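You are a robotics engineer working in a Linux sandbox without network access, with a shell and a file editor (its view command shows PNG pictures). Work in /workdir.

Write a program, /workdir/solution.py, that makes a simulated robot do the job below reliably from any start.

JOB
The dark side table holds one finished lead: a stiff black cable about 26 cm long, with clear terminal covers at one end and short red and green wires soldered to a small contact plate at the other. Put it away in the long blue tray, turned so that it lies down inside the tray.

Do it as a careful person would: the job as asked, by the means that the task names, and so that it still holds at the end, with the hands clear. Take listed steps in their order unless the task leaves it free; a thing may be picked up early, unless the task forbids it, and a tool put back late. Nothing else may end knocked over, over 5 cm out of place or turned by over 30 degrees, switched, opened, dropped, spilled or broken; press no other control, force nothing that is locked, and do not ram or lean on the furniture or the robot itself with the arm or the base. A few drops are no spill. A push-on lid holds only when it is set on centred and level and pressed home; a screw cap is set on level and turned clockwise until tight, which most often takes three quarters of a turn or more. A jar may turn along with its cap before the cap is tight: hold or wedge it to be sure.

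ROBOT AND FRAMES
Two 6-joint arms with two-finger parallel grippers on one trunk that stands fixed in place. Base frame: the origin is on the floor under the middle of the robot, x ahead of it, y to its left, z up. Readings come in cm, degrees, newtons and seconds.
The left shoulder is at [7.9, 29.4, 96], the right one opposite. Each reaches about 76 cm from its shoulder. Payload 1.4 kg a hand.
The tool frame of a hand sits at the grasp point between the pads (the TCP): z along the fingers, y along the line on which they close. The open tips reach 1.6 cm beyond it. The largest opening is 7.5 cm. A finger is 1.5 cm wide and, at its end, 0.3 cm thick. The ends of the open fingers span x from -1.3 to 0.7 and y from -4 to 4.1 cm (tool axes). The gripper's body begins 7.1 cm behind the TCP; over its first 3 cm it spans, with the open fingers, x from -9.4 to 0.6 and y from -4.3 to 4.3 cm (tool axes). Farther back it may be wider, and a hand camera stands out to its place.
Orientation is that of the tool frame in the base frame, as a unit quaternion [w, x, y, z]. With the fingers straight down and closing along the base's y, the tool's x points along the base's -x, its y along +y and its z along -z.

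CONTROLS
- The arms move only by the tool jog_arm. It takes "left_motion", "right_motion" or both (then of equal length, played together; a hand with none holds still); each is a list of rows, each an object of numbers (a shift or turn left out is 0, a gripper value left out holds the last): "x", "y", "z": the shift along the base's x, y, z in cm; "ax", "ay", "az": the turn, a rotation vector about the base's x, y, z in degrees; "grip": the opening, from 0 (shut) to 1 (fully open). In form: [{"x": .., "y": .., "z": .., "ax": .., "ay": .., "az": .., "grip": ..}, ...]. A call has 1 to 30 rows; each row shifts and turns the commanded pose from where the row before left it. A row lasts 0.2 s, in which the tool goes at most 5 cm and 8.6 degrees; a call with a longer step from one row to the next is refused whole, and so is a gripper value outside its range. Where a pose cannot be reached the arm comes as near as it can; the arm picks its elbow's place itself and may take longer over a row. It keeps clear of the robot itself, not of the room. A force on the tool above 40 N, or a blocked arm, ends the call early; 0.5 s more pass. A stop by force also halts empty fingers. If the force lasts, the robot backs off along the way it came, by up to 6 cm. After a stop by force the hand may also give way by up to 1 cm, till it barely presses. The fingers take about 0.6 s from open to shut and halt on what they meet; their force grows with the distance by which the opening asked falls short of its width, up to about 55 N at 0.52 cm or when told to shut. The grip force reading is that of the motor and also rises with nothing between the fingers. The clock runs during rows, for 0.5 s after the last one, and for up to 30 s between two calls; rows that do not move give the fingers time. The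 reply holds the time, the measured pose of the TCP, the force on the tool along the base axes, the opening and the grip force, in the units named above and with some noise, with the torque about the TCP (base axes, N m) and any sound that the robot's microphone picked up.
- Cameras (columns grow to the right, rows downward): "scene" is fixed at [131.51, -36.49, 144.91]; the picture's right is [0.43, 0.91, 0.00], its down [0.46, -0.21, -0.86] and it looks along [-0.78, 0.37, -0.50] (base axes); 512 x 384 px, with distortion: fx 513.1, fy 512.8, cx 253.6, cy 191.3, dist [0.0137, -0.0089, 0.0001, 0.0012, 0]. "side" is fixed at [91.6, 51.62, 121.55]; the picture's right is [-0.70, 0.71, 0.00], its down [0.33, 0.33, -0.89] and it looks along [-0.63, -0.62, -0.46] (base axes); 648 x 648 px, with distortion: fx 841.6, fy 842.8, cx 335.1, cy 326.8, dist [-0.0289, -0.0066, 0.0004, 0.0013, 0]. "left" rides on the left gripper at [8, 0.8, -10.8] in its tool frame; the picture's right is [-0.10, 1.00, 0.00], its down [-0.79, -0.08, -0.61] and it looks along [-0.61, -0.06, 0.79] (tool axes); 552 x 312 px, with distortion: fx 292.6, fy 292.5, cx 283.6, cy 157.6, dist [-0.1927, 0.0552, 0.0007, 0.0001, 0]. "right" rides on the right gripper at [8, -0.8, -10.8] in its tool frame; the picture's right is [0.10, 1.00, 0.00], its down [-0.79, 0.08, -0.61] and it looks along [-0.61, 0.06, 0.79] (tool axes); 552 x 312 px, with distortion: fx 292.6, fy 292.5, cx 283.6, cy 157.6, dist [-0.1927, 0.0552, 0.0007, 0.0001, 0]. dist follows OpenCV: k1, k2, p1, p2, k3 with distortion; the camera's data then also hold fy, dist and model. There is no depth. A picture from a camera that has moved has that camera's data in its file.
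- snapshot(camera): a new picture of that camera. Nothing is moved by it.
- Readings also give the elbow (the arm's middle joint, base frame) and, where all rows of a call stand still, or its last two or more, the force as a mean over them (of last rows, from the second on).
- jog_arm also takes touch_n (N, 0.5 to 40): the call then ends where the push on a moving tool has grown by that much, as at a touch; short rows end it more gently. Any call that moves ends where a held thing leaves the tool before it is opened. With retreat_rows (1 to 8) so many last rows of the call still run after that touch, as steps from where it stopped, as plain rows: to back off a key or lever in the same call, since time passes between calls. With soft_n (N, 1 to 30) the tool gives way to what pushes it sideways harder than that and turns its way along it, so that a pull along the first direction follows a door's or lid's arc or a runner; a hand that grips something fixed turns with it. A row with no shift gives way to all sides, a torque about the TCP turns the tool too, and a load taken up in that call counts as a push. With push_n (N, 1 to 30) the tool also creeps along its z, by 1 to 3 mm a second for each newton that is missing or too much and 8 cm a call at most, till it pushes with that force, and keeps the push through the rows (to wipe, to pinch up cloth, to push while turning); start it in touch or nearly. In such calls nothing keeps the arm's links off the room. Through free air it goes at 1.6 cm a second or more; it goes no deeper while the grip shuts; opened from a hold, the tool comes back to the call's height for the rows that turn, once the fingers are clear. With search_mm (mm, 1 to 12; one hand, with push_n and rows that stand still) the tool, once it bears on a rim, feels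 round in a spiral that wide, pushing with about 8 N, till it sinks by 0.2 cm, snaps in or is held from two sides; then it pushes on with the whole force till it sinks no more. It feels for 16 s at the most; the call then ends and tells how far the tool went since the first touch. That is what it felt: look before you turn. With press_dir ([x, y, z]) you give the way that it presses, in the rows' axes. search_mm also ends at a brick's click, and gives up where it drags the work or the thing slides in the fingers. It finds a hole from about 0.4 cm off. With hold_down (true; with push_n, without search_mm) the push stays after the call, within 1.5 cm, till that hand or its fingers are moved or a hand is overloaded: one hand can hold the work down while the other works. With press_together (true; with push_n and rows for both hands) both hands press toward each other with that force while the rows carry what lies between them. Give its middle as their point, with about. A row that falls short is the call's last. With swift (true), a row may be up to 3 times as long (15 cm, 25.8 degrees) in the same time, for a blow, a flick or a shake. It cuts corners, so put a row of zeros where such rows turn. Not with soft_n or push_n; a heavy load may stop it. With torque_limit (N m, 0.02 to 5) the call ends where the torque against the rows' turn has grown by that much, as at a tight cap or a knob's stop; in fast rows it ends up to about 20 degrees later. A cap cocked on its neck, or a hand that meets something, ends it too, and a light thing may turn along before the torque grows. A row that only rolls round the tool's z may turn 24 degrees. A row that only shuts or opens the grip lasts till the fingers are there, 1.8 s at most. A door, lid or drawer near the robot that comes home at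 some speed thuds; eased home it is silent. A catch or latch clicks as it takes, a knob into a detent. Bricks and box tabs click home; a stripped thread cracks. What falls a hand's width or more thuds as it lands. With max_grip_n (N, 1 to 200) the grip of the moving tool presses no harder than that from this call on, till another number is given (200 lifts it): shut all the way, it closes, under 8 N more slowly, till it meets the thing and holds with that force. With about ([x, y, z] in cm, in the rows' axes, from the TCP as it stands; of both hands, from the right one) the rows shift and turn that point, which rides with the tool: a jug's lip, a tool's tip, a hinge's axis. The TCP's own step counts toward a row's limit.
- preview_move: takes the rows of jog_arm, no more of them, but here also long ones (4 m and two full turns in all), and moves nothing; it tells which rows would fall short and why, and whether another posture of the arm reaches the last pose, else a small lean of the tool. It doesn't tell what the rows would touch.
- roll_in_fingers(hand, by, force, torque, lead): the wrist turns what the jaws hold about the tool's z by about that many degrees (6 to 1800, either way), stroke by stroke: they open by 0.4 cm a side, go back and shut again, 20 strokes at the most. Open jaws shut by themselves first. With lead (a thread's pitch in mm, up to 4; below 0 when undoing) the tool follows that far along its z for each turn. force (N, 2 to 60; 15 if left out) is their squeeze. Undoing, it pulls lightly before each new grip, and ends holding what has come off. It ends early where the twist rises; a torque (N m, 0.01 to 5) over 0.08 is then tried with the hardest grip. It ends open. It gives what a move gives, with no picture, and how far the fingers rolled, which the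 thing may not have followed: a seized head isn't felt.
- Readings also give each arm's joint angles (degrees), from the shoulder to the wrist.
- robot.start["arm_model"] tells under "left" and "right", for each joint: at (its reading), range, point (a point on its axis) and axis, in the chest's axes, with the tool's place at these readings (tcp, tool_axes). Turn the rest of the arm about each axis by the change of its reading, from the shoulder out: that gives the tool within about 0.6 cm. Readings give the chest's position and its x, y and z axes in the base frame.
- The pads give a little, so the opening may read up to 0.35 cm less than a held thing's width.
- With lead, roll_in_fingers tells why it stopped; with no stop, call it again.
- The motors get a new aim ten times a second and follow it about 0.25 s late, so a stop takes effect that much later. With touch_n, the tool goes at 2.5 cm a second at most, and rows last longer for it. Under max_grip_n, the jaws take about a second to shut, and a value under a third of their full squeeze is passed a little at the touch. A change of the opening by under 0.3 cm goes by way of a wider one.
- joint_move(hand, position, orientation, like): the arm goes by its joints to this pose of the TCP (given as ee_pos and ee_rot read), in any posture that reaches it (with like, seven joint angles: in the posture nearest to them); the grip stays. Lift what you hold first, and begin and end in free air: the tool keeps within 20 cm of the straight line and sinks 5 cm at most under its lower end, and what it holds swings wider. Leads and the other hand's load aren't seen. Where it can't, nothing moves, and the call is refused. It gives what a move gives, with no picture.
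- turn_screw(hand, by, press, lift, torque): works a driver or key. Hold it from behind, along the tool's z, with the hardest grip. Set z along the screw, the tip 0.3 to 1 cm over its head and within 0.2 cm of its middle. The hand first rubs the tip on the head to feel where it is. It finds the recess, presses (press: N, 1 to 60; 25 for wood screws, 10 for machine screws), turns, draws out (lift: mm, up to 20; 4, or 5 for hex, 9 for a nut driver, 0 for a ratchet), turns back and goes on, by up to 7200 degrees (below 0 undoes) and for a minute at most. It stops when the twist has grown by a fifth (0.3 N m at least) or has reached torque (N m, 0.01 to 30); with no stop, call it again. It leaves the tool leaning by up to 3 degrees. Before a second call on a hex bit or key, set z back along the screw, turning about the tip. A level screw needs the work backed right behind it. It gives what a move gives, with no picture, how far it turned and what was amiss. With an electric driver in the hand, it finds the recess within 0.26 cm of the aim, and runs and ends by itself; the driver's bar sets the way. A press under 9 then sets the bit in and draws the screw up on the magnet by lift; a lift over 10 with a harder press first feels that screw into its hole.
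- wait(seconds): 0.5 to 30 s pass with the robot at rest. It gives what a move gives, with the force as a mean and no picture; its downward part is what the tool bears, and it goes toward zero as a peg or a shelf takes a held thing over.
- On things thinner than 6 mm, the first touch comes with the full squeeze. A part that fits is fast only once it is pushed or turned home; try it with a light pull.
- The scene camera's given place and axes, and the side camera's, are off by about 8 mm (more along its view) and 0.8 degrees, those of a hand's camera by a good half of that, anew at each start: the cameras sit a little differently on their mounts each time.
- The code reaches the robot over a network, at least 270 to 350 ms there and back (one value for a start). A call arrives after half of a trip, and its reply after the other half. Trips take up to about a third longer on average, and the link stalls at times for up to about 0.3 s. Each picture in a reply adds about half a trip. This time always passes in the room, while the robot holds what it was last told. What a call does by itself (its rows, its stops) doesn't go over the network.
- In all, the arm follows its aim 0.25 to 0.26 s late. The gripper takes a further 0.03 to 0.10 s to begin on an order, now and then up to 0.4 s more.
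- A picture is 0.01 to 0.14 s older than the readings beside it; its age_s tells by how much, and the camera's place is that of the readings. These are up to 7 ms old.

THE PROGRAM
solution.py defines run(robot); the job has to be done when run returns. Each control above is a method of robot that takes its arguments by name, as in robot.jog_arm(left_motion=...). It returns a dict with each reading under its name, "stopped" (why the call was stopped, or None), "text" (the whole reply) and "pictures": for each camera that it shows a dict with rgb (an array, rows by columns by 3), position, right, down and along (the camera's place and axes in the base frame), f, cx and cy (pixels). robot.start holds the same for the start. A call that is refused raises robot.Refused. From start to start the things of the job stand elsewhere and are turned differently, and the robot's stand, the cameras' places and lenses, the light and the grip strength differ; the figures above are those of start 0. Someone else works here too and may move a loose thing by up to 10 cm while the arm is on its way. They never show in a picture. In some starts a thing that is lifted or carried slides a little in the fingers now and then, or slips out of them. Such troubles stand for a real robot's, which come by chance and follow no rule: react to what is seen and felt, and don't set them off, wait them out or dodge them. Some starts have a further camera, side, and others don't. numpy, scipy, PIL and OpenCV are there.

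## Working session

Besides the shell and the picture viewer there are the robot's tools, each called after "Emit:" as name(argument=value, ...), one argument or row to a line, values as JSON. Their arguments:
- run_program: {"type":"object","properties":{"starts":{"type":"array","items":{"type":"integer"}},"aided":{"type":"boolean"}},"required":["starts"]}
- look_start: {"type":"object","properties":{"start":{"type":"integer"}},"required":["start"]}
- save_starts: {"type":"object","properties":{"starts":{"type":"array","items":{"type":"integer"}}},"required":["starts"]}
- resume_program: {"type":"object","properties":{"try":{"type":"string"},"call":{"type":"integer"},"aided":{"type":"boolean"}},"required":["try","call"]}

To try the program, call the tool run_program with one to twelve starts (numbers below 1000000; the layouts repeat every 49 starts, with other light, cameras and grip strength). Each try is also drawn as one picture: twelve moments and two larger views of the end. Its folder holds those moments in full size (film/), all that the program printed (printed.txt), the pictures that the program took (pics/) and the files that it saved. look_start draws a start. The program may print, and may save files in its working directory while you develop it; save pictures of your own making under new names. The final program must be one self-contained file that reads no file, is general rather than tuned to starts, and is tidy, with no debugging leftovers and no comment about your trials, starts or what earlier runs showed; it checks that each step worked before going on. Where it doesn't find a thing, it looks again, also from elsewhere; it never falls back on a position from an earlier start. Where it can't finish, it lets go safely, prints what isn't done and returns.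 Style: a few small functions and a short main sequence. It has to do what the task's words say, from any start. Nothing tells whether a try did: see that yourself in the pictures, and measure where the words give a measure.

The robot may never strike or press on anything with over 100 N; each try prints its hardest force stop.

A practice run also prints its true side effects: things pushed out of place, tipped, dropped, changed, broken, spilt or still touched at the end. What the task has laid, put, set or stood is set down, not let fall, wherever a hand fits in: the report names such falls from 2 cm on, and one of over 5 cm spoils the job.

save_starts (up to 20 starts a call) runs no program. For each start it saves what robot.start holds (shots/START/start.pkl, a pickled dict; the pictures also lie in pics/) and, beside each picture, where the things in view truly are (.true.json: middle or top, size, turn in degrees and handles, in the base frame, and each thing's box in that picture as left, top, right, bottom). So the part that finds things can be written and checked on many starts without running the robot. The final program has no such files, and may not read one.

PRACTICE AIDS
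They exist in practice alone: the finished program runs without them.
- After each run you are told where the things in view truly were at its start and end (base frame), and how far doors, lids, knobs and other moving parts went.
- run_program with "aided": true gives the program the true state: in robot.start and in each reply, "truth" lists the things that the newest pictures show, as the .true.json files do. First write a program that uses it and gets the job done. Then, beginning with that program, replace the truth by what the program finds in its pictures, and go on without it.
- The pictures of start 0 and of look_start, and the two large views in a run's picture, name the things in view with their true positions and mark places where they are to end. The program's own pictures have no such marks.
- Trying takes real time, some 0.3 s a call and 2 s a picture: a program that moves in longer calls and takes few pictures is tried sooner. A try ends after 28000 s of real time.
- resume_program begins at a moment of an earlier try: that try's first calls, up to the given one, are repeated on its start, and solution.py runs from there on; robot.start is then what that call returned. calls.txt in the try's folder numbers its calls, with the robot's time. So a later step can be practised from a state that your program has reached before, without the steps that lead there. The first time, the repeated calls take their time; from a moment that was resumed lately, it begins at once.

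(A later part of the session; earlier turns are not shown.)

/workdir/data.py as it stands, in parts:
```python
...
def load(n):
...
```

Emit:
run_program(
  starts=[5,45,43,26,27,28],
  aided=true,
)

```text
start 5: the program ran to its end; ended at 229 s after 81 calls; force stops 0; side effects: none; picture: runs/013_start5/film.png
truly, at the start (base frame, cm): soldered lead middle [56.9, 10.8, 77.2], turned -21.0 degrees; done tray top [64.5, -8.3, 76.4], turned -141.0 degrees; spare notched contact plate middle [49.1, -37.4, 85.7], turned -135.0 degrees; rubber grommet middle [44.1, -42.4, 85.5], turned -135.0 degrees; top left small parts cabinet drawer middle [56.7, -35.9, 87.0], slid to 0.0 (shut 0.0, open 12.5); sponge middle [35.4, -28.3, 63.6]; top second small parts cabinet drawer middle [52.1, -40.5, 87.0], slid to 0.0 (shut 0.0, open 12.5); spare notched contact plate middle [51.9, -40.2, 85.7], turned -110.0 degrees; rubber grommet middle [46.9, -43.5, 85.5], turned -135.0 degrees; top third small parts cabinet drawer middle [47.6, -45.1, 87.0], slid to 0.0 (shut 0.0, open 12.5); second left small parts cabinet drawer middle [56.7, -35.9, 79.7], slid to 0.0 (shut 0.0, open 12.5); second second small parts cabinet drawer middle [52.1, -40.5, 79.7], slid to 0.0 (shut 0.0, open 12.5); blue finished-work tray middle [64.5, -8.3, 78.0], turned -141.0 degrees; rubber grommet middle [48.0, -46.4, 85.5], turned -135.0 degrees; second third small parts cabinet drawer middle [47.6, -45.1, 79.7], slid to 0.0 (shut 0.0, open 12.5); top right small parts cabinet drawer middle [43.0, -49.6, 87.0], slid to 0.0 (shut 0.0, open 12.5)
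truly, at the end (base frame, cm): soldered lead middle [64.4, -8.8, 77.6], turned 33.0 degrees; done tray top [64.1, -7.8, 76.4], turned -142.0 degrees; rubber grommet middle [44.1, -42.4, 85.5], turned -135.0 degrees; top third small parts cabinet drawer middle [47.6, -45.1, 87.0], slid to 0.0 (shut 0.0, open 12.5); top right small parts cabinet drawer middle [43.0, -49.6, 87.0], slid to 0.0 (shut 0.0, open 12.5); top left small parts cabinet drawer middle [56.7, -35.9, 87.0], slid to 0.0 (shut 0.0, open 12.5); second third small parts cabinet drawer middle [47.6, -45.1, 79.7], slid to 0.0 (shut 0.0, open 12.5); second right small parts cabinet drawer middle [43.0, -49.6, 79.7], slid to 0.0 (shut 0.0, open 12.5); second second small parts cabinet drawer middle [52.1, -40.5, 79.7], slid to 0.0 (shut 0.0, open 12.5); sponge middle [35.4, -28.3, 63.6]; second left small parts cabinet drawer middle [56.7, -35.9, 79.7], slid to 0.0 (shut 0.0, open 12.5); third third small parts cabinet drawer middle [47.6, -45.1, 72.4], slid to 0.0 (shut 0.0, open 12.5); third right small parts cabinet drawer middle [43.0, -49.6, 72.4], slid to 0.0 (shut 0.0, open 12.5); third second small parts cabinet drawer middle [52.1, -40.5, 72.4], slid to 0.0 (shut 0.0, open 12.5); third left small parts cabinet drawer middle [56.7, -35.9, 72.4], slid to 0.0 (shut 0.0, open 12.5)
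truly, parts that move: top left small parts cabinet drawer slides from 0 (shut) to 125 (open) mm: 0 at the start, 0 to 0 on the way, 0 at the end; top second small parts cabinet drawer slides from 0 (shut) to 125 (open) mm: 0 at the start, 0 to 0 on the way, 0 at the end; top third small parts cabinet drawer slides from 0 (shut) to 125 (open) mm: 0 at the start, 0 to 0 on the way, 0 at the end; second left small parts cabinet drawer slides from 0 (shut) to 125 (open) mm: 0 at the start, 0 to 0 on the way, 0 at the end; second second small parts cabinet drawer slides from 0 (shut) to 125 (open) mm: 0 at the start, 0 to 0 on the way, 0 at the end; second third small parts cabinet drawer slides from 0 (shut) to 125 (open) mm: 0 at the start, 0 to 0 on the way, 0 at the end; top right small parts cabinet drawer slides from 0 (shut) to 125 (open) mm: 0 at the start, 0 to 0 on the way, 0 at the end; second right small parts cabinet drawer slides from 0 (shut) to 125 (open) mm: 0 at the start, 0 to 0 on the way, 0 at the end
The lead lies in the tray.

start 45: the program ran to its end; ended at 227 s after 80 calls; force stops 0; side effects: none; picture: runs/013_start45/film.png
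truly, at the start (base frame, cm): soldered lead middle [54.7, 16.0, 77.2], turned 140.0 degrees; done tray top [62.6, -5.3, 76.4], turned -135.0 degrees; spare notched contact plate middle [45.5, -33.9, 85.7], turned -135.0 degrees; top left small parts cabinet drawer middle [53.2, -32.4, 87.0], slid to 0.0 (shut 0.0, open 12.5); top second small parts cabinet drawer middle [48.6, -37.0, 87.0], slid to 0.0 (shut 0.0, open 12.5); spare notched contact plate middle [48.3, -36.7, 85.7], turned -110.0 degrees; rubber grommet middle [43.4, -40.0, 85.5], turned -135.0 degrees; second left small parts cabinet drawer middle [53.2, -32.4, 79.7], slid to 0.0 (shut 0.0, open 12.5); top third small parts cabinet drawer middle [44.0, -41.5, 87.0], slid to 0.0 (shut 0.0, open 12.5); sponge middle [31.8, -24.7, 63.6]; second second small parts cabinet drawer middle [48.6, -37.0, 79.7], slid to 0.0 (shut 0.0, open 12.5); blue finished-work tray middle [62.6, -5.3, 78.0], turned -135.0 degrees; spare notched contact plate middle [51.2, -39.5, 85.7], turned -85.0 degrees; second third small parts cabinet drawer middle [44.0, -41.5, 79.7], slid to 0.0 (shut 0.0, open 12.5); third left small parts cabinet drawer middle [53.2, -32.4, 72.4], slid to 0.0 (shut 0.0, open 12.5); third second small parts cabinet drawer middle [48.6, -37.0, 72.4], slid to 0.0 (shut 0.0, open 12.5)
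truly, at the end (base frame, cm): soldered lead middle [62.6, -5.3, 77.6], turned -141.0 degrees; done tray top [62.7, -5.2, 76.4], turned -135.0 degrees; rubber grommet middle [40.5, -38.9, 85.5], turned -135.0 degrees; top third small parts cabinet drawer middle [44.0, -41.5, 87.0], slid to 0.0 (shut 0.0, open 12.5); top second small parts cabinet drawer middle [48.6, -37.0, 87.0], slid to 0.0 (shut 0.0, open 12.5); top right small parts cabinet drawer middle [39.5, -46.1, 87.0], slid to 0.0 (shut 0.0, open 12.5); top left small parts cabinet drawer middle [53.2, -32.4, 87.0], slid to 0.0 (shut 0.0, open 12.5); second third small parts cabinet drawer middle [44.0, -41.5, 79.7], slid to 0.0 (shut 0.0, open 12.5); second second small parts cabinet drawer middle [48.6, -37.0, 79.7], slid to 0.0 (shut 0.0, open 12.5); second right small parts cabinet drawer middle [39.5, -46.1, 79.7], slid to 0.0 (shut 0.0, open 12.5); second left small parts cabinet drawer middle [53.2, -32.4, 79.7], slid to 0.0 (shut 0.0, open 12.5); sponge middle [31.8, -24.7, 63.6]; third third small parts cabinet drawer middle [44.0, -41.5, 72.4], slid to 0.0 (shut 0.0, open 12.5); third second small parts cabinet drawer middle [48.6, -37.0, 72.4], slid to 0.0 (shut 0.0, open 12.5); third right small parts cabinet drawer middle [39.5, -46.1, 72.4], slid to 0.0 (shut 0.0, open 12.5); third left small parts cabinet drawer middle [53.2, -32.4, 72.4], slid to 0.0 (shut 0.0, open 12.5)
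truly, parts that move: top left small parts cabinet drawer slides from 0 (shut) to 125 (open) mm: 0 at the start, 0 to 0 on the way, 0 at the end; top second small parts cabinet drawer slides from 0 (shut) to 125 (open) mm: 0 at the start, 0 to 0 on the way, 0 at the end; second left small parts cabinet drawer slides from 0 (shut) to 125 (open) mm: 0 at the start, 0 to 0 on the way, 0 at the end; top third small parts cabinet drawer slides from 0 (shut) to 125 (open) mm: 0 at the start, 0 to 0 on the way, 0 at the end; second second small parts cabinet drawer slides from 0 (shut) to 125 (open) mm: 0 at the start, 0 to 0 on the way, 0 at the end; second third small parts cabinet drawer slides from 0 (shut) to 125 (open) mm: 0 at the start, 0 to 0 on the way, 0 at the end; third left small parts cabinet drawer slides from 0 (shut) to 125 (open) mm: 0 at the start, 0 to 0 on the way, 0 at the end; third second small parts cabinet drawer slides from 0 (shut) to 125 (open) mm: 0 at the start, 0 to 0 on the way, 0 at the end
The lead lies in the tray.

start 43: the program ran to its end; ended at 221 s after 80 calls; force stops 0; side effects: none; picture: runs/013_start43/film.png
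truly, at the start (base frame, cm): soldered lead middle [50.1, 13.6, 77.2], turned -79.0 degrees; done tray top [62.8, -5.9, 76.4], turned 40.0 degrees; spare notched contact plate middle [45.5, -33.9, 85.7], turned -135.0 degrees; rubber grommet middle [40.5, -38.9, 85.5], turned -135.0 degrees; top left small parts cabinet drawer middle [53.2, -32.4, 87.0], slid to 0.0 (shut 0.0, open 12.5); top second small parts cabinet drawer middle [48.6, -37.0, 87.0], slid to 0.0 (shut 0.0, open 12.5); spare notched contact plate middle [48.4, -36.7, 85.7], turned -110.0 degrees; rubber grommet middle [43.4, -40.0, 85.5], turned -135.0 degrees; top third small parts cabinet drawer middle [44.1, -41.5, 87.0], slid to 0.0 (shut 0.0, open 12.5); sponge middle [31.8, -24.7, 63.6]; blue finished-work tray middle [62.8, -5.9, 78.0], turned 40.0 degrees; second left small parts cabinet drawer middle [53.2, -32.4, 79.7], slid to 0.0 (shut 0.0, open 12.5); second second small parts cabinet drawer middle [48.6, -37.0, 79.7], slid to 0.0 (shut 0.0, open 12.5); rubber grommet middle [44.5, -42.8, 85.5], turned -135.0 degrees; top right small parts cabinet drawer middle [39.5, -46.1, 87.0], slid to 0.0 (shut 0.0, open 12.5); second third small parts cabinet drawer middle [44.1, -41.5, 79.7], slid to 0.0 (shut 0.0, open 12.5)
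truly, at the end (base frame, cm): soldered lead middle [62.6, -5.4, 77.6], turned -146.0 degrees; done tray top [62.8, -5.9, 76.4], turned 40.0 degrees; rubber grommet middle [40.5, -38.9, 85.5], turned -135.0 degrees; spare notched contact plate middle [45.5, -33.9, 85.7], turned -135.0 degrees; top third small parts cabinet drawer middle [44.1, -41.5, 87.0], slid to 0.0 (shut 0.0, open 12.5); top right small parts cabinet drawer middle [39.5, -46.1, 87.0], slid to 0.0 (shut 0.0, open 12.5); top second small parts cabinet drawer middle [48.6, -37.0, 87.0], slid to 0.0 (shut 0.0, open 12.5); top left small parts cabinet drawer middle [53.2, -32.4, 87.0], slid to 0.0 (shut 0.0, open 12.5); second third small parts cabinet drawer middle [44.1, -41.5, 79.7], slid to 0.0 (shut 0.0, open 12.5); second right small parts cabinet drawer middle [39.5, -46.1, 79.7], slid to 0.0 (shut 0.0, open 12.5); second second small parts cabinet drawer middle [48.6, -37.0, 79.7], slid to 0.0 (shut 0.0, open 12.5); second left small parts cabinet drawer middle [53.2, -32.4, 79.7], slid to 0.0 (shut 0.0, open 12.5); third third small parts cabinet drawer middle [44.1, -41.5, 72.4], slid to 0.0 (shut 0.0, open 12.5); sponge middle [31.8, -24.7, 63.6]; third right small parts cabinet drawer middle [39.5, -46.1, 72.4], slid to 0.0 (shut 0.0, open 12.5); third second small parts cabinet drawer middle [48.6, -37.0, 72.4], slid to 0.0 (shut 0.0, open 12.5)
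truly, parts that move: top left small parts cabinet drawer slides from 0 (shut) to 125 (open) mm: 0 at the start, 0 to 0 on the way, 0 at the end; top second small parts cabinet drawer slides from 0 (shut) to 125 (open) mm: 0 at the start, 0 to 0 on the way, 0 at the end; top third small parts cabinet drawer slides from 0 (shut) to 125 (open) mm: 0 at the start, 0 to 0 on the way, 0 at the end; second left small parts cabinet drawer slides from 0 (shut) to 125 (open) mm: 0 at the start, 0 to 0 on the way, 0 at the end; second second small parts cabinet drawer slides from 0 (shut) to 125 (open) mm: 0 at the start, 0 to 0 on the way, 0 at the end; top right small parts cabinet drawer slides from 0 (shut) to 125 (open) mm: 0 at the start, 0 to 0 on the way, 0 at the end; second third small parts cabinet drawer slides from 0 (shut) to 125 (open) mm: 0 at the start, 0 to 0 on the way, 0 at the end; second right small parts cabinet drawer slides from 0 (shut) to 125 (open) mm: 0 at the start, 0 to 0 on the way, 0 at the end
The lead lies in the tray.

start 26: the program ran to its end; ended at 330 s after 125 calls; force stops 0; side effects: none; picture: runs/013_start26/film.png
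truly, at the start (base frame, cm): soldered lead middle [45.8, 10.4, 77.2], turned -86.0 degrees; done tray top [50.9, -18.9, 76.4], turned -49.0 degrees; spare notched contact plate middle [42.0, -37.4, 85.7], turned -135.0 degrees; blue finished-work tray middle [50.9, -18.9, 78.0], turned -49.0 degrees; top left small parts cabinet drawer middle [49.6, -35.9, 87.0], slid to 0.0 (shut 0.0, open 12.5); rubber grommet middle [37.0, -42.4, 85.5], turned -135.0 degrees; top second small parts cabinet drawer middle [45.1, -40.5, 87.0], slid to 0.0 (shut 0.0, open 12.5); spare notched contact plate middle [44.8, -40.2, 85.7], turned -110.0 degrees; rubber grommet middle [39.8, -43.5, 85.5], turned -135.0 degrees; top third small parts cabinet drawer middle [40.5, -45.1, 87.0], slid to 0.0 (shut 0.0, open 12.5); second left small parts cabinet drawer middle [49.6, -35.9, 79.7], slid to 0.0 (shut 0.0, open 12.5); second second small parts cabinet drawer middle [45.1, -40.5, 79.7], slid to 0.0 (shut 0.0, open 12.5); rubber grommet middle [41.0, -46.4, 85.5], turned -135.0 degrees; second third small parts cabinet drawer middle [40.5, -45.1, 79.7], slid to 0.0 (shut 0.0, open 12.5); top right small parts cabinet drawer middle [36.0, -49.6, 87.0], slid to 0.0 (shut 0.0, open 12.5); sponge middle [28.3, -28.3, 63.6]
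truly, at the end (base frame, cm): soldered lead middle [51.3, -19.1, 77.6], turned 127.0 degrees; done tray top [50.7, -19.0, 76.4], turned -49.0 degrees; spare notched contact plate middle [42.0, -37.4, 85.7], turned -135.0 degrees; rubber grommet middle [37.0, -42.4, 85.5], turned -135.0 degrees; rubber grommet middle [39.8, -43.5, 85.5], turned -135.0 degrees; top second small parts cabinet drawer middle [45.1, -40.5, 87.0], slid to 0.0 (shut 0.0, open 12.5); spare notched contact plate middle [44.8, -40.2, 85.7], turned -110.0 degrees; top third small parts cabinet drawer middle [40.5, -45.1, 87.0], slid to 0.0 (shut 0.0, open 12.5); top left small parts cabinet drawer middle [49.6, -35.9, 87.0], slid to 0.0 (shut 0.0, open 12.5); top right small parts cabinet drawer middle [36.0, -49.6, 87.0], slid to 0.0 (shut 0.0, open 12.5); second second small parts cabinet drawer middle [45.1, -40.5, 79.7], slid to 0.0 (shut 0.0, open 12.5); second third small parts cabinet drawer middle [40.5, -45.1, 79.7], slid to 0.0 (shut 0.0, open 12.5); second left small parts cabinet drawer middle [49.6, -35.9, 79.7], slid to 0.0 (shut 0.0, open 12.5); blue finished-work tray middle [50.7, -19.0, 78.0], turned -49.0 degrees; second right small parts cabinet drawer middle [36.0, -49.6, 79.7], slid to 0.0 (shut 0.0, open 12.5); sponge middle [28.3, -28.3, 63.6]
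truly, parts that move: top left small parts cabinet drawer slides from 0 (shut) to 125 (open) mm: 0 at the start, 0 to 0 on the way, 0 at the end; top second small parts cabinet drawer slides from 0 (shut) to 125 (open) mm: 0 at the start, 0 to 0 on the way, 0 at the end; top third small parts cabinet drawer slides from 0 (shut) to 125 (open) mm: 0 at the start, 0 to 0 on the way, 0 at the end; second left small parts cabinet drawer slides from 0 (shut) to 125 (open) mm: 0 at the start, 0 to 0 on the way, 0 at the end; second second small parts cabinet drawer slides from 0 (shut) to 125 (open) mm: 0 at the start, 0 to 0 on the way, 0 at the end; second third small parts cabinet drawer slides from 0 (shut) to 125 (open) mm: 0 at the start, 0 to 0 on the way, 0 at the end; top right small parts cabinet drawer slides from 0 (shut) to 125 (open) mm: 0 at the start, 0 to 0 on the way, 0 at the end; second right small parts cabinet drawer slides from 0 (shut) to 125 (open) mm: 0 at the start, 0 to 0 on the way, 0 at the end
Setback: the hand was held up over the lead.
Setback: the fingers missed the cable.
Setback: the fingers missed the cable.
The lead lies in the tray.

start 27: the program ran to its end; ended at 124 s after 46 calls; force stops 0; side effects: none; picture: runs/013_start27/film.png
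truly, at the start (base frame, cm): soldered lead middle [41.4, -0.3, 77.2], turned 3.0 degrees; done tray top [61.2, -17.5, 76.4], turned -138.0 degrees; spare notched contact plate middle [42.0, -44.5, 85.7], turned -135.0 degrees; top left small parts cabinet drawer middle [49.6, -43.0, 87.0], slid to 0.0 (shut 0.0, open 12.5); top second small parts cabinet drawer middle [45.1, -47.6, 87.0], slid to 0.0 (shut 0.0, open 12.5); spare notched contact plate middle [44.8, -47.3, 85.7], turned -110.0 degrees; second left small parts cabinet drawer middle [49.6, -43.0, 79.7], slid to 0.0 (shut 0.0, open 12.5); second second small parts cabinet drawer middle [45.1, -47.6, 79.7], slid to 0.0 (shut 0.0, open 12.5); top third small parts cabinet drawer middle [40.5, -52.1, 87.0], slid to 0.0 (shut 0.0, open 12.5); blue finished-work tray middle [61.2, -17.5, 78.0], turned -138.0 degrees; sponge middle [28.3, -35.4, 63.6]; second third small parts cabinet drawer middle [40.5, -52.1, 79.7], slid to 0.0 (shut 0.0, open 12.5); third left small parts cabinet drawer middle [49.6, -43.0, 72.4], slid to 0.0 (shut 0.0, open 12.5); top right small parts cabinet drawer middle [35.9, -56.7, 87.0], slid to 0.0 (shut 0.0, open 12.5); third second small parts cabinet drawer middle [45.1, -47.6, 72.4], slid to 0.0 (shut 0.0, open 12.5); second right small parts cabinet drawer middle [35.9, -56.7, 79.7], slid to 0.0 (shut 0.0, open 12.5)
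truly, at the end (base frame, cm): soldered lead middle [61.4, -18.4, 77.6], turned 40.0 degrees; done tray top [61.4, -17.5, 76.4], turned -137.0 degrees; spare notched contact plate middle [42.0, -44.5, 85.7], turned -135.0 degrees; rubber grommet middle [37.0, -49.5, 85.5], turned -135.0 degrees; top left small parts cabinet drawer middle [49.6, -43.0, 87.0], slid to 0.0 (shut 0.0, open 12.5); top second small parts cabinet drawer middle [45.1, -47.6, 87.0], slid to 0.0 (shut 0.0, open 12.5); spare notched contact plate middle [44.8, -47.3, 85.7], turned -110.0 degrees; rubber grommet middle [39.8, -50.6, 85.5], turned -135.0 degrees; top third small parts cabinet drawer middle [40.5, -52.1, 87.0], slid to 0.0 (shut 0.0, open 12.5); top right small parts cabinet drawer middle [35.9, -56.7, 87.0], slid to 0.0 (shut 0.0, open 12.5); second left small parts cabinet drawer middle [49.6, -43.0, 79.7], slid to 0.0 (shut 0.0, open 12.5); second second small parts cabinet drawer middle [45.1, -47.6, 79.7], slid to 0.0 (shut 0.0, open 12.5); second third small parts cabinet drawer middle [40.5, -52.1, 79.7], slid to 0.0 (shut 0.0, open 12.5); sponge middle [28.3, -35.4, 63.6]; second right small parts cabinet drawer middle [35.9, -56.7, 79.7], slid to 0.0 (shut 0.0, open 12.5); third left small parts cabinet drawer middle [49.6, -43.0, 72.4], slid to 0.0 (shut 0.0, open 12.5)
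truly, parts that move: top left small parts cabinet drawer slides from 0 (shut) to 125 (open) mm: 0 at the start, 0 to 0 on the way, 0 at the end; top second small parts cabinet drawer slides from 0 (shut) to 125 (open) mm: 0 at the start, 0 to 0 on the way, 0 at the end; second left small parts cabinet drawer slides from 0 (shut) to 125 (open) mm: 0 at the start, 0 to 0 on the way, 0 at the end; second second small parts cabinet drawer slides from 0 (shut) to 125 (open) mm: 0 at the start, 0 to 0 on the way, 0 at the end; top third small parts cabinet drawer slides from 0 (shut) to 125 (open) mm: 0 at the start, 0 to 0 on the way, 0 at the end; second third small parts cabinet drawer slides from 0 (shut) to 125 (open) mm: 0 at the start, 0 to 0 on the way, 0 at the end; third left small parts cabinet drawer slides from 0 (shut) to 125 (open) mm: 0 at the start, 0 to 0 on the way, 0 at the end; top right small parts cabinet drawer slides from 0 (shut) to 125 (open) mm: 0 at the start, 0 to 0 on the way, 0 at the end
The lead lies in the tray.

start 28: the program ran to its end; ended at 117 s after 45 calls; force stops 0; side effects: none; picture: runs/013_start28/film.png
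truly, at the start (base frame, cm): soldered lead middle [43.7, 0.8, 77.2], turned 23.0 degrees; done tray top [54.4, -8.9, 76.4], turned 25.0 degrees; spare notched contact plate middle [42.0, -37.4, 85.7], turned -135.0 degrees; top left small parts cabinet drawer middle [49.6, -35.9, 87.0], slid to 0.0 (shut 0.0, open 12.5); top second small parts cabinet drawer middle [45.1, -40.5, 87.0], slid to 0.0 (shut 0.0, open 12.5); rubber grommet middle [37.0, -42.4, 85.5], turned -135.0 degrees; spare notched contact plate middle [44.8, -40.3, 85.7], turned -110.0 degrees; rubber grommet middle [39.8, -43.5, 85.5], turned -135.0 degrees; second left small parts cabinet drawer middle [49.6, -35.9, 79.7], slid to 0.0 (shut 0.0, open 12.5); top third small parts cabinet drawer middle [40.5, -45.1, 87.0], slid to 0.0 (shut 0.0, open 12.5); second second small parts cabinet drawer middle [45.1, -40.5, 79.7], slid to 0.0 (shut 0.0, open 12.5); blue finished-work tray middle [54.4, -8.9, 78.0], turned 25.0 degrees; second third small parts cabinet drawer middle [40.5, -45.1, 79.7], slid to 0.0 (shut 0.0, open 12.5); third left small parts cabinet drawer middle [49.6, -35.9, 72.4], slid to 0.0 (shut 0.0, open 12.5); third second small parts cabinet drawer middle [45.1, -40.5, 72.4], slid to 0.0 (shut 0.0, open 12.5); sponge middle [28.3, -28.3, 63.6]
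truly, at the end (base frame, cm): soldered lead middle [54.6, -10.4, 77.6], turned 20.0 degrees; done tray top [54.4, -8.9, 76.4], turned 25.0 degrees; rubber grommet middle [37.0, -42.4, 85.5], turned -135.0 degrees; rubber grommet middle [39.8, -43.5, 85.5], turned -135.0 degrees; top second small parts cabinet drawer middle [45.1, -40.5, 87.0], slid to 0.0 (shut 0.0, open 12.5); top third small parts cabinet drawer middle [40.5, -45.1, 87.0], slid to 0.0 (shut 0.0, open 12.5); top left small parts cabinet drawer middle [49.6, -35.9, 87.0], slid to 0.0 (shut 0.0, open 12.5); top right small parts cabinet drawer middle [35.9, -49.6, 87.0], slid to 0.0 (shut 0.0, open 12.5); second second small parts cabinet drawer middle [45.1, -40.5, 79.7], slid to 0.0 (shut 0.0, open 12.5); second third small parts cabinet drawer middle [40.5, -45.1, 79.7], slid to 0.0 (shut 0.0, open 12.5); second left small parts cabinet drawer middle [49.6, -35.9, 79.7], slid to 0.0 (shut 0.0, open 12.5); second right small parts cabinet drawer middle [35.9, -49.6, 79.7], slid to 0.0 (shut 0.0, open 12.5); sponge middle [28.3, -28.3, 63.6]; third second small parts cabinet drawer middle [45.1, -40.5, 72.4], slid to 0.0 (shut 0.0, open 12.5); third third small parts cabinet drawer middle [40.5, -45.1, 72.4], slid to 0.0 (shut 0.0, open 12.5); third left small parts cabinet drawer middle [49.6, -35.9, 72.4], slid to 0.0 (shut 0.0, open 12.5)
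truly, parts that move: top left small parts cabinet drawer slides from 0 (shut) to 125 (open) mm: 0 at the start, 0 to 0 on the way, 0 at the end; top second small parts cabinet drawer slides from 0 (shut) to 125 (open) mm: 0 at the start, 0 to 0 on the way, 0 at the end; second left small parts cabinet drawer slides from 0 (shut) to 125 (open) mm: 0 at the start, 0 to 0 on the way, 0 at the end; top third small parts cabinet drawer slides from 0 (shut) to 125 (open) mm: 0 at the start, 0 to 0 on the way, 0 at the end; second second small parts cabinet drawer slides from 0 (shut) to 125 (open) mm: 0 at the start, 0 to 0 on the way, 0 at the end; second third small parts cabinet drawer slides from 0 (shut) to 125 (open) mm: 0 at the start, 0 to 0 on the way, 0 at the end; third left small parts cabinet drawer slides from 0 (shut) to 125 (open) mm: 0 at the start, 0 to 0 on the way, 0 at the end; third second small parts cabinet drawer slides from 0 (shut) to 125 (open) mm: 0 at the start, 0 to 0 on the way, 0 at the end
The lead lies in the tray.
```

```bash
cd /workdir && grep -v -E '^(tray fit)' runs/013_start26/notes.txt | cut -c1-220 | head -120
```

```text
move right [ 26. -24. 100.   0.   0.   0.] err [0.3 0.2 0.  0.  0.3 0.2] None 7.50
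move left [ 28.  42. 100.   0.   0.   0.] err [-0.1  0.1 -0.3  0.3 -0.8 -0.2] None 7.49
   TRUTH 3 ([45.8, 10.4, 77.2], -86.0, 55) ([50.9, -18.9, 78.0], -49.0, 0)
move right [ 42.5  -8.4  97.  -49.3   0.    5. ] err [ 0.  -0.3  0.3  0.2  0.1  0.3] None 7.50
match [ 1.4 -1.6 -0. ] [ 3.2  0.8 -0.6]
lead fit [ 48.1  10.1  75.8 280.4  -0.3 -11.5] [[65.0, 75.0, 69.0], [98.0, 83.0, 89.0], [0.0, 28.0, 37.0]]
survey [ 48.1  10.1  76.3 280.4   0.  -11.5] [ 52.4 -19.8  76.  -49.3   0.    0. ]
plan direct 7.28 right [ 2. -1. 20.] [ 48.3   8.1  76.3  95.6  20.  -10. ] [ 50.8 -18.5  76.7 -54.1  20.    0. ]
move right [45.4 -6.4 97.  80.6 15.  -5. ] err [ -2.3  -1.6   0.1 -95.  -10.5   8. ] None 7.50
move right [ 48.3   8.1  83.8  95.6  20.  -10. ] err [ -2.4  -2.9   1.4 -95.  -10.5  17.8] None 4.21
lead fit [ 48.4   9.9  76.  280.7  -0.7 -15.8] [[68.0, 74.0, 70.0], [98.0, 85.0, 88.0]]
lead fit [ 48.1  11.3  75.2 280.5  -1.8  -7.1] [[99.0, 99.0, 83.0]]
hover [ 0.1 -0.  -1.  -0.5  0.  10. ] [ 3.2 -1.  20. ] 0.99 0.99
move right [ 48.4   8.1  79.8  95.   20.  -10. ] err [ -2.8  -3.1  -0.  -94.7 -11.9  16.8] None 4.21
SETBACK the hand was held up over the lead
move right [44.7  4.2 88.   0.4  8.1  6.8] err [0.3 0.2 1.4 0.1 1.6 1.3] None 4.21
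move right [ 26. -24. 100.   0.   0.   0.] err [ 0.5  0.3  0.6 -0.2  0.8  0.9] None 4.21
move right [ 42.8  -8.3  97.  -49.3   0.    5. ] err [ 0.1  0.2  1.1 -0.1  0.6  1.3] None 7.51
match [ 0.9 -1.8 -0. ] [3.2 0.6 0.1]
lead fit [ 48.    9.9  75.8 280.9  -0.7 -15.8] [[65.0, 75.0, 71.0], [98.0, 85.0, 89.0], [0.0, 23.0, 6.0]]
survey [ 48.    9.9  76.3 280.9   0.  -15.8] [ 52.2 -20.   76.  -49.3   0.    0. ]
plan direct 9.12 right [ 2. -1. 20.] [ 48.2   7.9  76.4  96.2  20.  -10. ] [ 50.6 -18.7  76.8 -54.   20.    0. ]
move right [45.4 -6.7 97.  81.2 15.  -5. ] err [ -2.   -1.    0.6 -84.8  -8.2   8.5] None 7.51
move right [ 48.2   7.9  83.9  96.2  20.  -10. ] err [ -1.8  -2.4   2.  -84.9  -7.3  17.1] None 4.19
lead fit [ 48.2   9.7  76.  280.8  -0.7 -14.5] [[67.0, 73.0, 70.0], [98.0, 85.0, 88.0]]
lead fit [ 47.9  11.2  75.5 280.3  -2.3 -11.8] [[99.0, 98.0, 83.0]]
hover [-0.  -0.  -0.6 -1.2  0.  10. ] [ 3.4 -1.  20. ] 0.99 0.98
move right [ 48.2   7.8  79.9  95.   20.  -10. ] err [ -2.1  -2.5   1.  -84.4  -8.5  16.7] None 4.19
lead fit [ 48.2   9.7  75.9 280.6  -0.7 -15.6] [[66.0, 73.0, 68.0], [98.0, 78.0, 85.0]]
lead fit [ 47.7  11.6  75.7 279.2  -2.1  -9.8] [[99.0, 99.0, 89.0]]
hover [-0.1 -0.  -0.4 -1.4  0.  10. ] [ 3.8 -1.  20. ] 0.99 0.99
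move right [ 48.1   7.8  77.8  93.6  20.  -10. ] err [ -2.3  -2.6   0.9 -84.2  -9.1  16.6] None 4.19
move right [ 50.4  10.4  77.8  93.6  20.  -10. ] err [ -3.   -3.5   2.2 -84.2  -7.2  17.7] None 4.19
move right [47.4  6.9 79.4  9.4 12.8  7.7] err [-0.1 -0.1 -0.3 -0.1 -0.5 -0.4] None 4.19
move right [47.4  6.9 78.8  9.4 12.8  7.7] err [-0.2 -0.1 -0.2 -0.1 -1.  -0.6] None 4.19
move right [47.4  6.9 78.2  9.4 12.8  7.7] err [-0.   0.  -0.1 -0.1 -0.5 -0.4] None 4.19
move right [47.4  6.9 77.6  9.4 12.8  7.7] err [ 0.3 -0.  -0.3 -0.2 -0.1 -0.7] None 4.19
move right [47.4  6.9 77.   9.4 12.8  7.7] err [-0.  -0.1 -0.  -0.2 -0.6 -0.4] None 4.19
move right [47.4  6.9 76.4  9.4 12.8  7.7] err [-0.1 -0.1  0.5 -0.1 -0.6 -0.4] None 4.19
move right [47.4  6.9 75.8  9.4 12.8  7.7] err [-0.1 -0.1  1.1 -0.1 -0.6 -0.4] None 4.19
move right [47.4  6.9 75.2  9.4 12.8  7.7] err [-0.1 -0.1  1.6 -0.1 -0.6 -0.4] None 4.19
touch [ -0.7  -1.    0.5 -84.3  -7.9  17.3] 4.19
shut 0.01 [47.8  7.8 77.1  9.8 13.5  9.2]
move right [47.4  6.9 78.   9.4 12.8  7.7] err [-0.3  0.2 -0.1  0.  -0.9  0.1] None 0.01
   TRUTH 47 ([46.5, 10.7, 77.2], -109.0, 55) ([50.9, -18.9, 78.0], -49.0, 0)
SETBACK the fingers missed the cable
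move right [46.3  5.9 88.   9.4 12.8  7.7] err [-0.2  0.2 -5.1 -0.1 -1.9 -0.9] None 2.20
move right [ 26. -24. 100.   0.   0.   0.] err [0.5 0.2 0.8 0.  1.3 0.2] None 2.20
move right [ 42.6  -8.4  97.  -49.3   0.    5. ] err [ 0.1 -0.1  1.1  0.   1.   0.8] None 7.49
match [ 1.2 -1.9 -0. ] [3.3 0.7 0. ]
lead fit [ 48.8   9.2  76.  257.9  -0.3  -3. ] [[79.0, 74.0, 65.0], [95.0, 81.0, 73.0], [0.0, 0.0, 0.0]]
survey [ 48.8   9.2  76.3 257.9   0.   -3. ] [ 52.3 -20.1  76.  -49.2   0.    0. ]
plan direct 9.45 right [ 3. -1. 20.] [48.   6.3 76.3 72.3 20.  -5. ] [ 50.1 -18.1  76.7 -54.8  20.    0. ]
move right [44.1 -5.6 97.  72.3 10.  -5. ] err [  -1.3   -2.4    1.1 -101.8   -7.1    9.4] None 7.49
move right [48.   6.3 83.8 72.3 20.  -5. ] err [  -1.2   -2.7    1.  -100.8  -18.4   18.4] None 4.19
lead fit [ 48.9   9.2  76.  258.3  -0.6  -4.8] [[78.0, 71.0, 61.0], [95.0, 80.0, 72.0]]
lead fit [ 48.7  10.4  75.2 256.7  -2.9  -0.3] [[94.0, 71.0, 47.0]]
hover [-0.6  0.1 -0.9 -1.8  0.   5. ] [ 4.2 -1.  20. ] 0.94 0.71
move right [47.4  6.4 79.8 70.5 20.  -5. ] err [  -1.1   -2.4    0.8 -100.8  -18.9   18.7] None 4.19
lead fit [ 48.8   9.3  76.  258.9  -0.9  -6.4] [[77.0, 52.0, 66.0], [95.0, 59.0, 73.0]]
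lead fit [ 48.5  10.7  75.5 256.2  -2.6  -2.1] [[98.0, 99.0, 43.0]]
hover [-0.3  0.1 -0.6 -0.2  0.   5. ] [ 4.4 -1.  20. ] 0.98 0.99
move right [47.   6.5 77.8 70.3 20.  -5. ] err [  -0.8   -2.3    1.6 -100.4  -18.5   19.6] None 4.19
move right [47.8  8.8 77.8 70.3 20.  -5. ] err [  -1.1   -2.3    1.4 -100.4  -19.    19.4] None 4.19
move right [47.8  8.8 77.2 70.3 20.  -5. ] err [  -1.    -2.2    1.5 -100.4  -18.9   19.5] None 4.19
move right [47.8  8.8 76.6 70.3 20.  -5. ] err [  -1.1   -2.2    1.6 -100.4  -18.9   19.5] None 4.19
move right [47.8  8.8 76.  70.3 20.  -5. ] err [  -1.    -2.2    2.  -100.4  -18.8   19.6] None 4.19
touch [  -0.2    0.1    1.7 -100.4  -18.8   19.6] 4.19
shut 0.02 [ 47.    6.6  77.9 -30.5   1.3  14.8]
move right [47.8  8.8 78.8 70.3 20.  -5. ] err [  -1.6   -2.7   -0.4 -101.1  -19.6   17.7] None 0.02
   TRUTH 74 ([46.5, 10.7, 77.2], -110.0, 55) ([50.9, -18.9, 78.0], -49.0, 0)
SETBACK the fingers missed the cable
move right [46.8  7.8 88.  70.3 20.  -5. ] err [  -1.3   -2.4   -0.2 -100.9  -19.4   17.8] None 2.17
move right [ 26. -24. 100.   0.   0.   0.] err [  1.1   0.2  -0.5 -96.3   0.8  -5. ] None 2.17
move right [ 42.6  -8.4  97.  -49.2   0.    5. ] err [-12.4 -12.1   1.9 -58.3  -0.6 -10.3] None 7.44
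lead fit [ 47.5  11.3  75.9 259.5  -1.2  -6.2] [[72.0, 66.0, 78.0], [95.0, 86.0, 74.0], [0.0, 0.0, 0.0]]
survey [ 47.5  11.3  76.3 259.5   0.   -6.2] [ 51.1 -18.2  76.  -49.2   0.    0. ]
plan direct 11.58 right [ 2. -1. 24.] [47.   9.4 76.3 74.5 24.  -5. ] [ 49.6 -17.   76.7 -54.2  24.    0. ]
move right [43.3 -3.6 97.  74.5 10.  -5. ] err [ 0.4 -0.   0.5 -0.6 -0.5 -0.6] None 7.44
move right [47.   9.4 83.8 74.5 24.  -5. ] err [ 0.5 -0.1  0.7 -0.1 -0.6 -0.5] None 4.15
lead fit [ 47.5  11.3  75.9 259.4  -1.3  -7. ] [[69.0, 69.0, 74.0], [95.0, 85.0, 73.0]]
lead fit [ 47.6  12.5  76.1 257.5  -1.9 -10.1] [[77.0, 27.0, 36.0]]
hover [-0.3  0.1 -0.  -2.3  0.   5. ] [ 3.2 -1.  24. ] 0.77 0.27
move right [46.7  9.5 79.8 72.1 24.  -5. ] err [ 0.2 -0.1 -0.2  0.5 -1.   0.4] None 4.15
lead fit [ 47.5  11.3  75.9 259.2  -1.1  -9.1] [[68.0, 68.0, 74.0], [93.0, 86.0, 73.0]]
lead fit [ 47.5  12.2  76.4 257.4  -1.8 -14.5] [[90.0, 41.0, 36.0]]
hover [-0.   0.   0.2  0.3  0.   5. ] [ 2.8 -1.  24. ] 0.90 0.41
move right [46.7  9.5 77.8 72.5 24.  -5. ] err [ 0.5  0.3  0.9  0.2  0.3 -0.3] None 4.15
move right [46.2  9.1 77.8 72.5 24.  -5. ] err [ 0.1 -0.1 -0.6  0.2 -1.5  0.5] None 4.15
move right [46.2  9.1 77.2 72.5 24.  -5. ] err [ 0.3  0.  -0.2  0.2 -0.9  0.3] None 4.15
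move right [46.2  9.1 76.6 72.5 24.  -5. ] err [ 0.3  0.   0.4  0.2 -0.9  0.3] None 4.15
move right [46.2  9.1 76.  72.5 24.  -5. ] err [ 0.3  0.   0.9  0.2 -0.9  0.3] None 4.15
move right [46.2  9.1 75.4 72.5 24.  -5. ] err [ 0.2  0.1  1.5  0.2 -0.8  0.2] None 4.16
touch [-0.2 -0.3  0.6  0.2 -0.8  0.2] 4.16
shut 0.49 [46.2  9.7 76.8 72.9 24.  -4.6]
put [ 49.6 -17.   76.7 -53.8  24.    0. ] 0.00 [   3.4  -26.6   -0.1 -126.7    0.     4.6] False
move right [46.2  9.1 84.  72.5 24.  -5. ] err [-0.1  0.2 -0.9  0.5 -1.3  0.9] None 0.49
move right [ 49.6 -17.   83.3 -53.8  24.    0. ] err [ 0.2  0.5 -0.2  0.7 -0.7  0. ] None 0.49
move right [ 49.6 -17.   81.3 -53.8  24.    0. ] err [ 0.4  0.6  0.8  0.6 -0.5  0.8] None 0.49
   TRUTH 105 ([52.3, -17.3, 83.0], 126.0, 49) ([50.9, -18.9, 78.0], -49.0, 0)
   TRUTH 107 ([52.2, -17.3, 83.0], 126.0, 49) ([50.9, -18.9, 78.0], -49.0, 0)
lead fit [ 50.4 -17.7  81.5 132.1   2.1 -27.1] [[81.0, 51.0, 41.0], [81.0, 85.0, -6.0]]
held [ -0.8   0.3  -0.    0.2   2.1 -20.8] [ 1.2 -0.5 -0.2] [ 2. -1. 24.] 0.81 0.85
put [ 49.6 -18.1  76.7 -50.9  24.    0. ] 0.00 [-0.4 -1.7 -5.4  2.3  0.5 -0.8] True
move right [ 49.6 -18.1  81.3 -50.9  24.    0. ] err [-0.1  0.2 -0.4 -0.  -0.7 -0.9] None 0.48
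move right [ 49.6 -18.1  78.8 -50.9  24.    0. ] err [ 0.5  0.3  0.8  0.  -0.1  0.8] None 0.49
move right [ 49.1 -18.4  78.8 -50.9  24.    0. ] err [ 0.1  0.2 -0.1  0.1 -0.5 -0.5] None 0.49
move right [ 49.1 -18.4  78.2 -50.9  24.    0. ] err [ 0.4  0.3  0.4 -0.1 -0.2  0.3] None 0.49
move right [ 49.1 -18.4  77.6 -50.9  24.    0. ] err [ 0.6  0.4  0.7  0.  -0.1  0.8] None 0.49
move right [ 49.1 -18.4  77.  -50.9  24.    0. ] err [ 0.5  0.4  0.7 -0.  -0.1  0.5] None 0.49
move right [ 49.1 -18.4  76.4 -50.9  24.    0. ] err [ 0.6  0.4  0.8  0.  -0.1  0.6] None 0.49
move right [ 49.1 -18.4  75.8 -50.9  24.    0. ] err [ 0.5  0.3  1.   0.2 -0.1  0.6] None 0.48
move right [ 49.1 -18.4  75.2 -50.9  24.    0. ] err [0.6 0.3 1.6 0.1 0.  0.8] None 0.49
touch [ 0.1  0.  -0.5  0.1  0.   0.8] 0.49
move right [ 49.1 -18.4  77.7 -50.9  24.    0. ] err [-0.1  0.1 -0.7  0.2 -0.6 -0.8] None 0.48
   TRUTH 118 ([51.2, -19.2, 77.7], 128.0, 50) ([50.7, -19.0, 78.0], -49.0, 0)
move right [ 47.6 -18.8  88.  -50.9  24.    0. ] err [-0.   0.  -0.8  0.2 -0.8 -1.2] None 2.17
move right [ 42.8  -8.3  97.  -49.4   0.    5. ] err [ 0.4 -0.   0.2  0.1  0.1  0.1] None 7.50
   TRUTH 122 ([51.3, -19.1, 77.6], 127.0, 55) ([50.7, -19.0, 78.0], -49.0, 0)
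match [ 0.9 -1.7 -0. ] [2.8 0.5 0. ]
```

View /workdir/runs/013_start26/film.png

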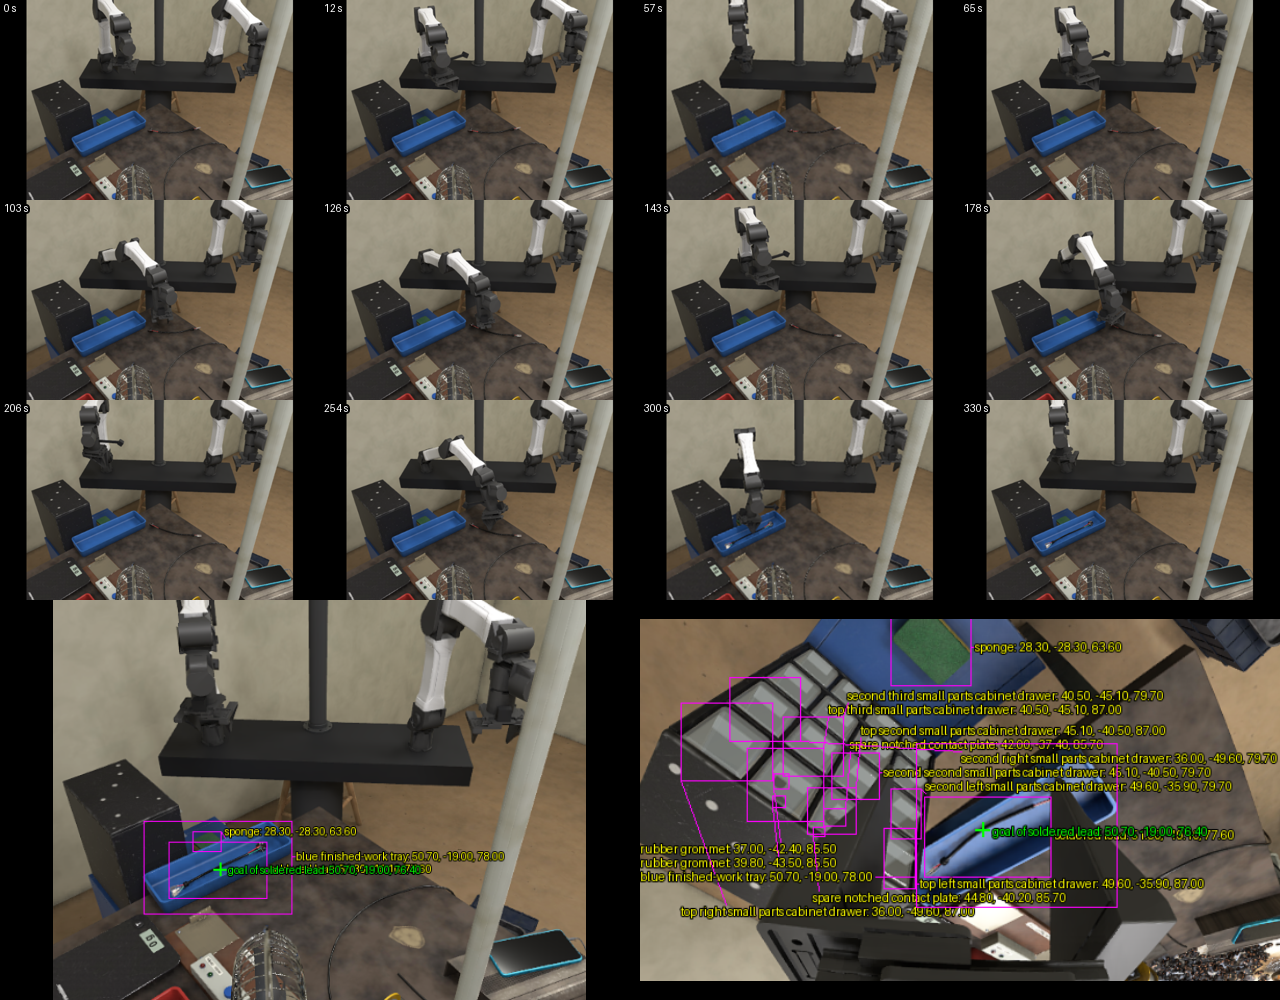

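```bash
cd /workdir && python3 - <<'EOF'
import pickle,numpy as np
L=[e for e in pickle.load(open('runs/013_start26/log.pkl','rb')) if e[0]!='note']
for i,e in enumerate(L):
    if e[0]=='jog_arm' and i<100:
        k=e[1];rows=list(k.values())[0]
        r=e[2]
        print(i+1,len(rows),round(sum(x.get('az',0) for x in rows)),r['t'],np.round(r['right_joint angles']),r['stopped'])
print(L[9][2]['text'])
print(L[10][2]['text'])
EOF
```

```text
1 7 0 2.1 [ 14.  -3.   0. 100.  83.  90.  14.] None
2 4 0 3.8 [ 14.  -3.   0. 100.  83.  90.  14.] None
6 13 -49 11.7 [24. 33.  0. 61. 81. 88. 73.] None
10 30 130 34.1 [27. 43.  0. 44. 88. 91. 41.] None
11 16 16 37.7 [38. 69.  0. 23. 76. 90. 38.] None
15 4 -1 50.1 [38. 68.  0. 36. 65. 90. 38.] None
16 7 0 52.3 [38. 66.  0. 20. 82. 90. 38.] None
17 20 0 57.1 [14. -3.  0. 99. 84. 89. 14.] None
21 13 -49 64.9 [24. 33.  0. 59. 82. 89. 74.] None
25 30 130 85.2 [28. 43.  0. 42. 87. 91. 32.] None
26 1 0 86.2 [28. 43.  0. 42. 87. 91. 32.] None
27 16 16 89.8 [39. 71.  0. 16. 78. 90. 28.] None
31 4 -1 102.2 [39. 67.  0. 37. 63. 90. 29.] None
35 3 -1 114.0 [39. 66.  0. 43. 58. 90. 30.] None
36 2 0 115.3 [39. 78.  0. 18. 70. 90. 31.] None
37 1 0 116.3 [39. 80.  0. 16. 71. 90. 31.] None
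38 1 0 117.3 [39. 80.  0. 15. 71. 90. 31.] None
39 1 0 118.3 [39. 81.  0. 16. 70. 90. 31.] None
40 1 0 119.3 [39. 79.  0. 20. 66. 90. 31.] None
41 1 0 120.3 [39. 78.  0. 24. 64. 90. 31.] None
42 1 0 121.4 [39. 78.  0. 24. 64. 90. 31.] None
43 1 0 122.4 [39. 78.  0. 24. 64. 90. 31.] None
44 1 0 123.4 [39. 78.  0. 24. 64. 90. 31.] None
45 1 0 124.6 [39. 78.  0. 23. 63. 89. 31.] None
46 2 0 125.8 [39. 79.  0. 19. 67. 89. 31.] None
48 1 0 127.5 [39. 79.  0. 19. 67. 90. 31.] None
49 9 0 129.5 [39. 75.  0. 15. 77. 90. 31.] None
50 22 -9 134.7 [14. -4.  0. 98. 84. 90. 14.] None
54 13 -49 142.4 [24. 33.  0. 59. 82. 89. 74.] None
58 28 122 163.1 [26. 40.  0. 48. 88. 90. 55.] None
59 15 1 166.9 [33. 57.  0. 49. 62. 85. 63.] None
63 4 -2 177.7 [34. 56.  0. 59. 52. 85. 65.] None
67 3 0 188.5 [34. 57.  0. 62. 48. 85. 65.] None
68 2 0 189.7 [36. 62.  0. 51. 53. 85. 67.] None
69 1 0 190.7 [36. 63.  0. 51. 52. 85. 67.] None
70 1 0 191.7 [36. 63.  0. 52. 51. 85. 67.] None
71 1 0 192.7 [36. 64.  0. 52. 50. 85. 67.] None
72 1 0 194.3 [36. 64.  0. 52. 50. 85. 67.] None
73 2 0 195.5 [36. 63.  0. 51. 54. 85. 67.] None
75 1 0 197.2 [36. 64.  0. 50. 54. 85. 67.] None
76 8 0 199.6 [36. 57.  0. 41. 70. 85. 67.] None
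77 22 -71 204.2 [  4.  -9.   0. 107.  88.  90. 101.] None
81 13 -49 210.2 [ 10.  -4.   0. 104.  85.  87. 118.] None
85 30 148 235.1 [36. 40.  0. 48. 84. 94. -5.] None
86 12 34 238.3 [ 38.  47.   0.  36.  87.  89. -36.] None
87 16 1 242.3 [ 44.  64.   0.  35.  58.  83. -30.] None
91 4 -2 253.7 [ 44.  64.   0.  46.  47.  83. -28.] None
95 3 0 265.8 [ 44.  64.   0.  48.  44.  83. -28.] None
96 1 0 266.8 [ 44.  64.   0.  52.  42.  83. -28.] None
97 1 0 267.8 [ 44.  64.   0.  52.  41.  83. -28.] None
98 1 0 268.8 [ 44.  64.   0.  52.  41.  83. -28.] None
99 1 0 269.8 [ 44.  64.   0.  53.  41.  83. -28.] None
100 1 0 270.8 [ 44.  64.   0.  53.  41.  83. -28.] None
t: 34.1
left_ee_pos: [28.24, 42.1, 101.15]
left_ee_rot: [-0.003, -0.001, 1.0, 0.0]
left_force: [0.2, 0.4, -0.7]
left_torque: [0.07, -0.01, 0.03]
left_opening: 7.49
left_grasp_force: 0.1
left_joint angles: [-24.3, 5.2, 0.0, 92.1, 83.1, 90.1, -24.3]
left_elbow: [10.01, 32.2, 122.31]
right_ee_pos: [43.18, -8.08, 98.36]
right_ee_rot: [0.042, 0.126, 0.991, 0.021]
right_force: [-3.3, -2.3, -2.4]
right_torque: [0.02, 0.0, -0.01]
right_opening: 7.5
right_grasp_force: 0.1
right_joint angles: [26.9, 42.9, 0.0, 44.1, 87.7, 90.7, 41.3]
right_elbow: [23.39, -21.33, 115.46]
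right hand out of reach, approached as far as the arm can: row 11 (row 11: joint 4 at its end (1 is at the shoulder); short by 0.3 cm and 3.0 degrees)
right joints allow a turn about the tool's z of: [70.0, 0.0]
chest position: [0.01, -0.02, 96.02]
chest axes: [[1.0, 0.0, 0.0], [0.0, 1.0, 0.0], [0.0, 0.0, 1.0]]
t: 37.7
left_ee_pos: [28.25, 42.1, 101.16]
left_ee_rot: [-0.003, -0.001, 1.0, 0.0]
left_force: [-0.2, -0.4, -1.1]
left_torque: [0.06, 0.03, -0.03]
left_opening: 7.49
left_grasp_force: 0.1
left_joint angles: [-24.3, 5.2, 0.0, 92.1, 83.1, 90.1, -24.2]
left_elbow: [10.01, 32.2, 122.31]
right_ee_pos: [45.88, 5.08, 86.5]
right_ee_rot: [0.082, 0.001, 0.994, 0.068]
right_force: [-3.2, -4.1, 0.2]
right_torque: [-0.04, -0.04, -0.06]
right_opening: 4.21
right_grasp_force: 0.0
right_joint angles: [38.3, 69.0, 0.0, 22.8, 75.9, 89.7, 38.4]
right_elbow: [26.96, -13.47, 105.38]
right hand out of reach, approached as far as the arm can: row 14 (row 14: the arm can't take that pose from this posture; short by 1.0 cm and 1.0 degrees)
right joints allow a turn about the tool's z of: [80.0, 0.0]
chest position: [0.01, -0.02, 96.02]
chest axes: [[1.0, 0.0, 0.0], [0.0, 1.0, 0.0], [0.0, 0.0, 1.0]]
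```

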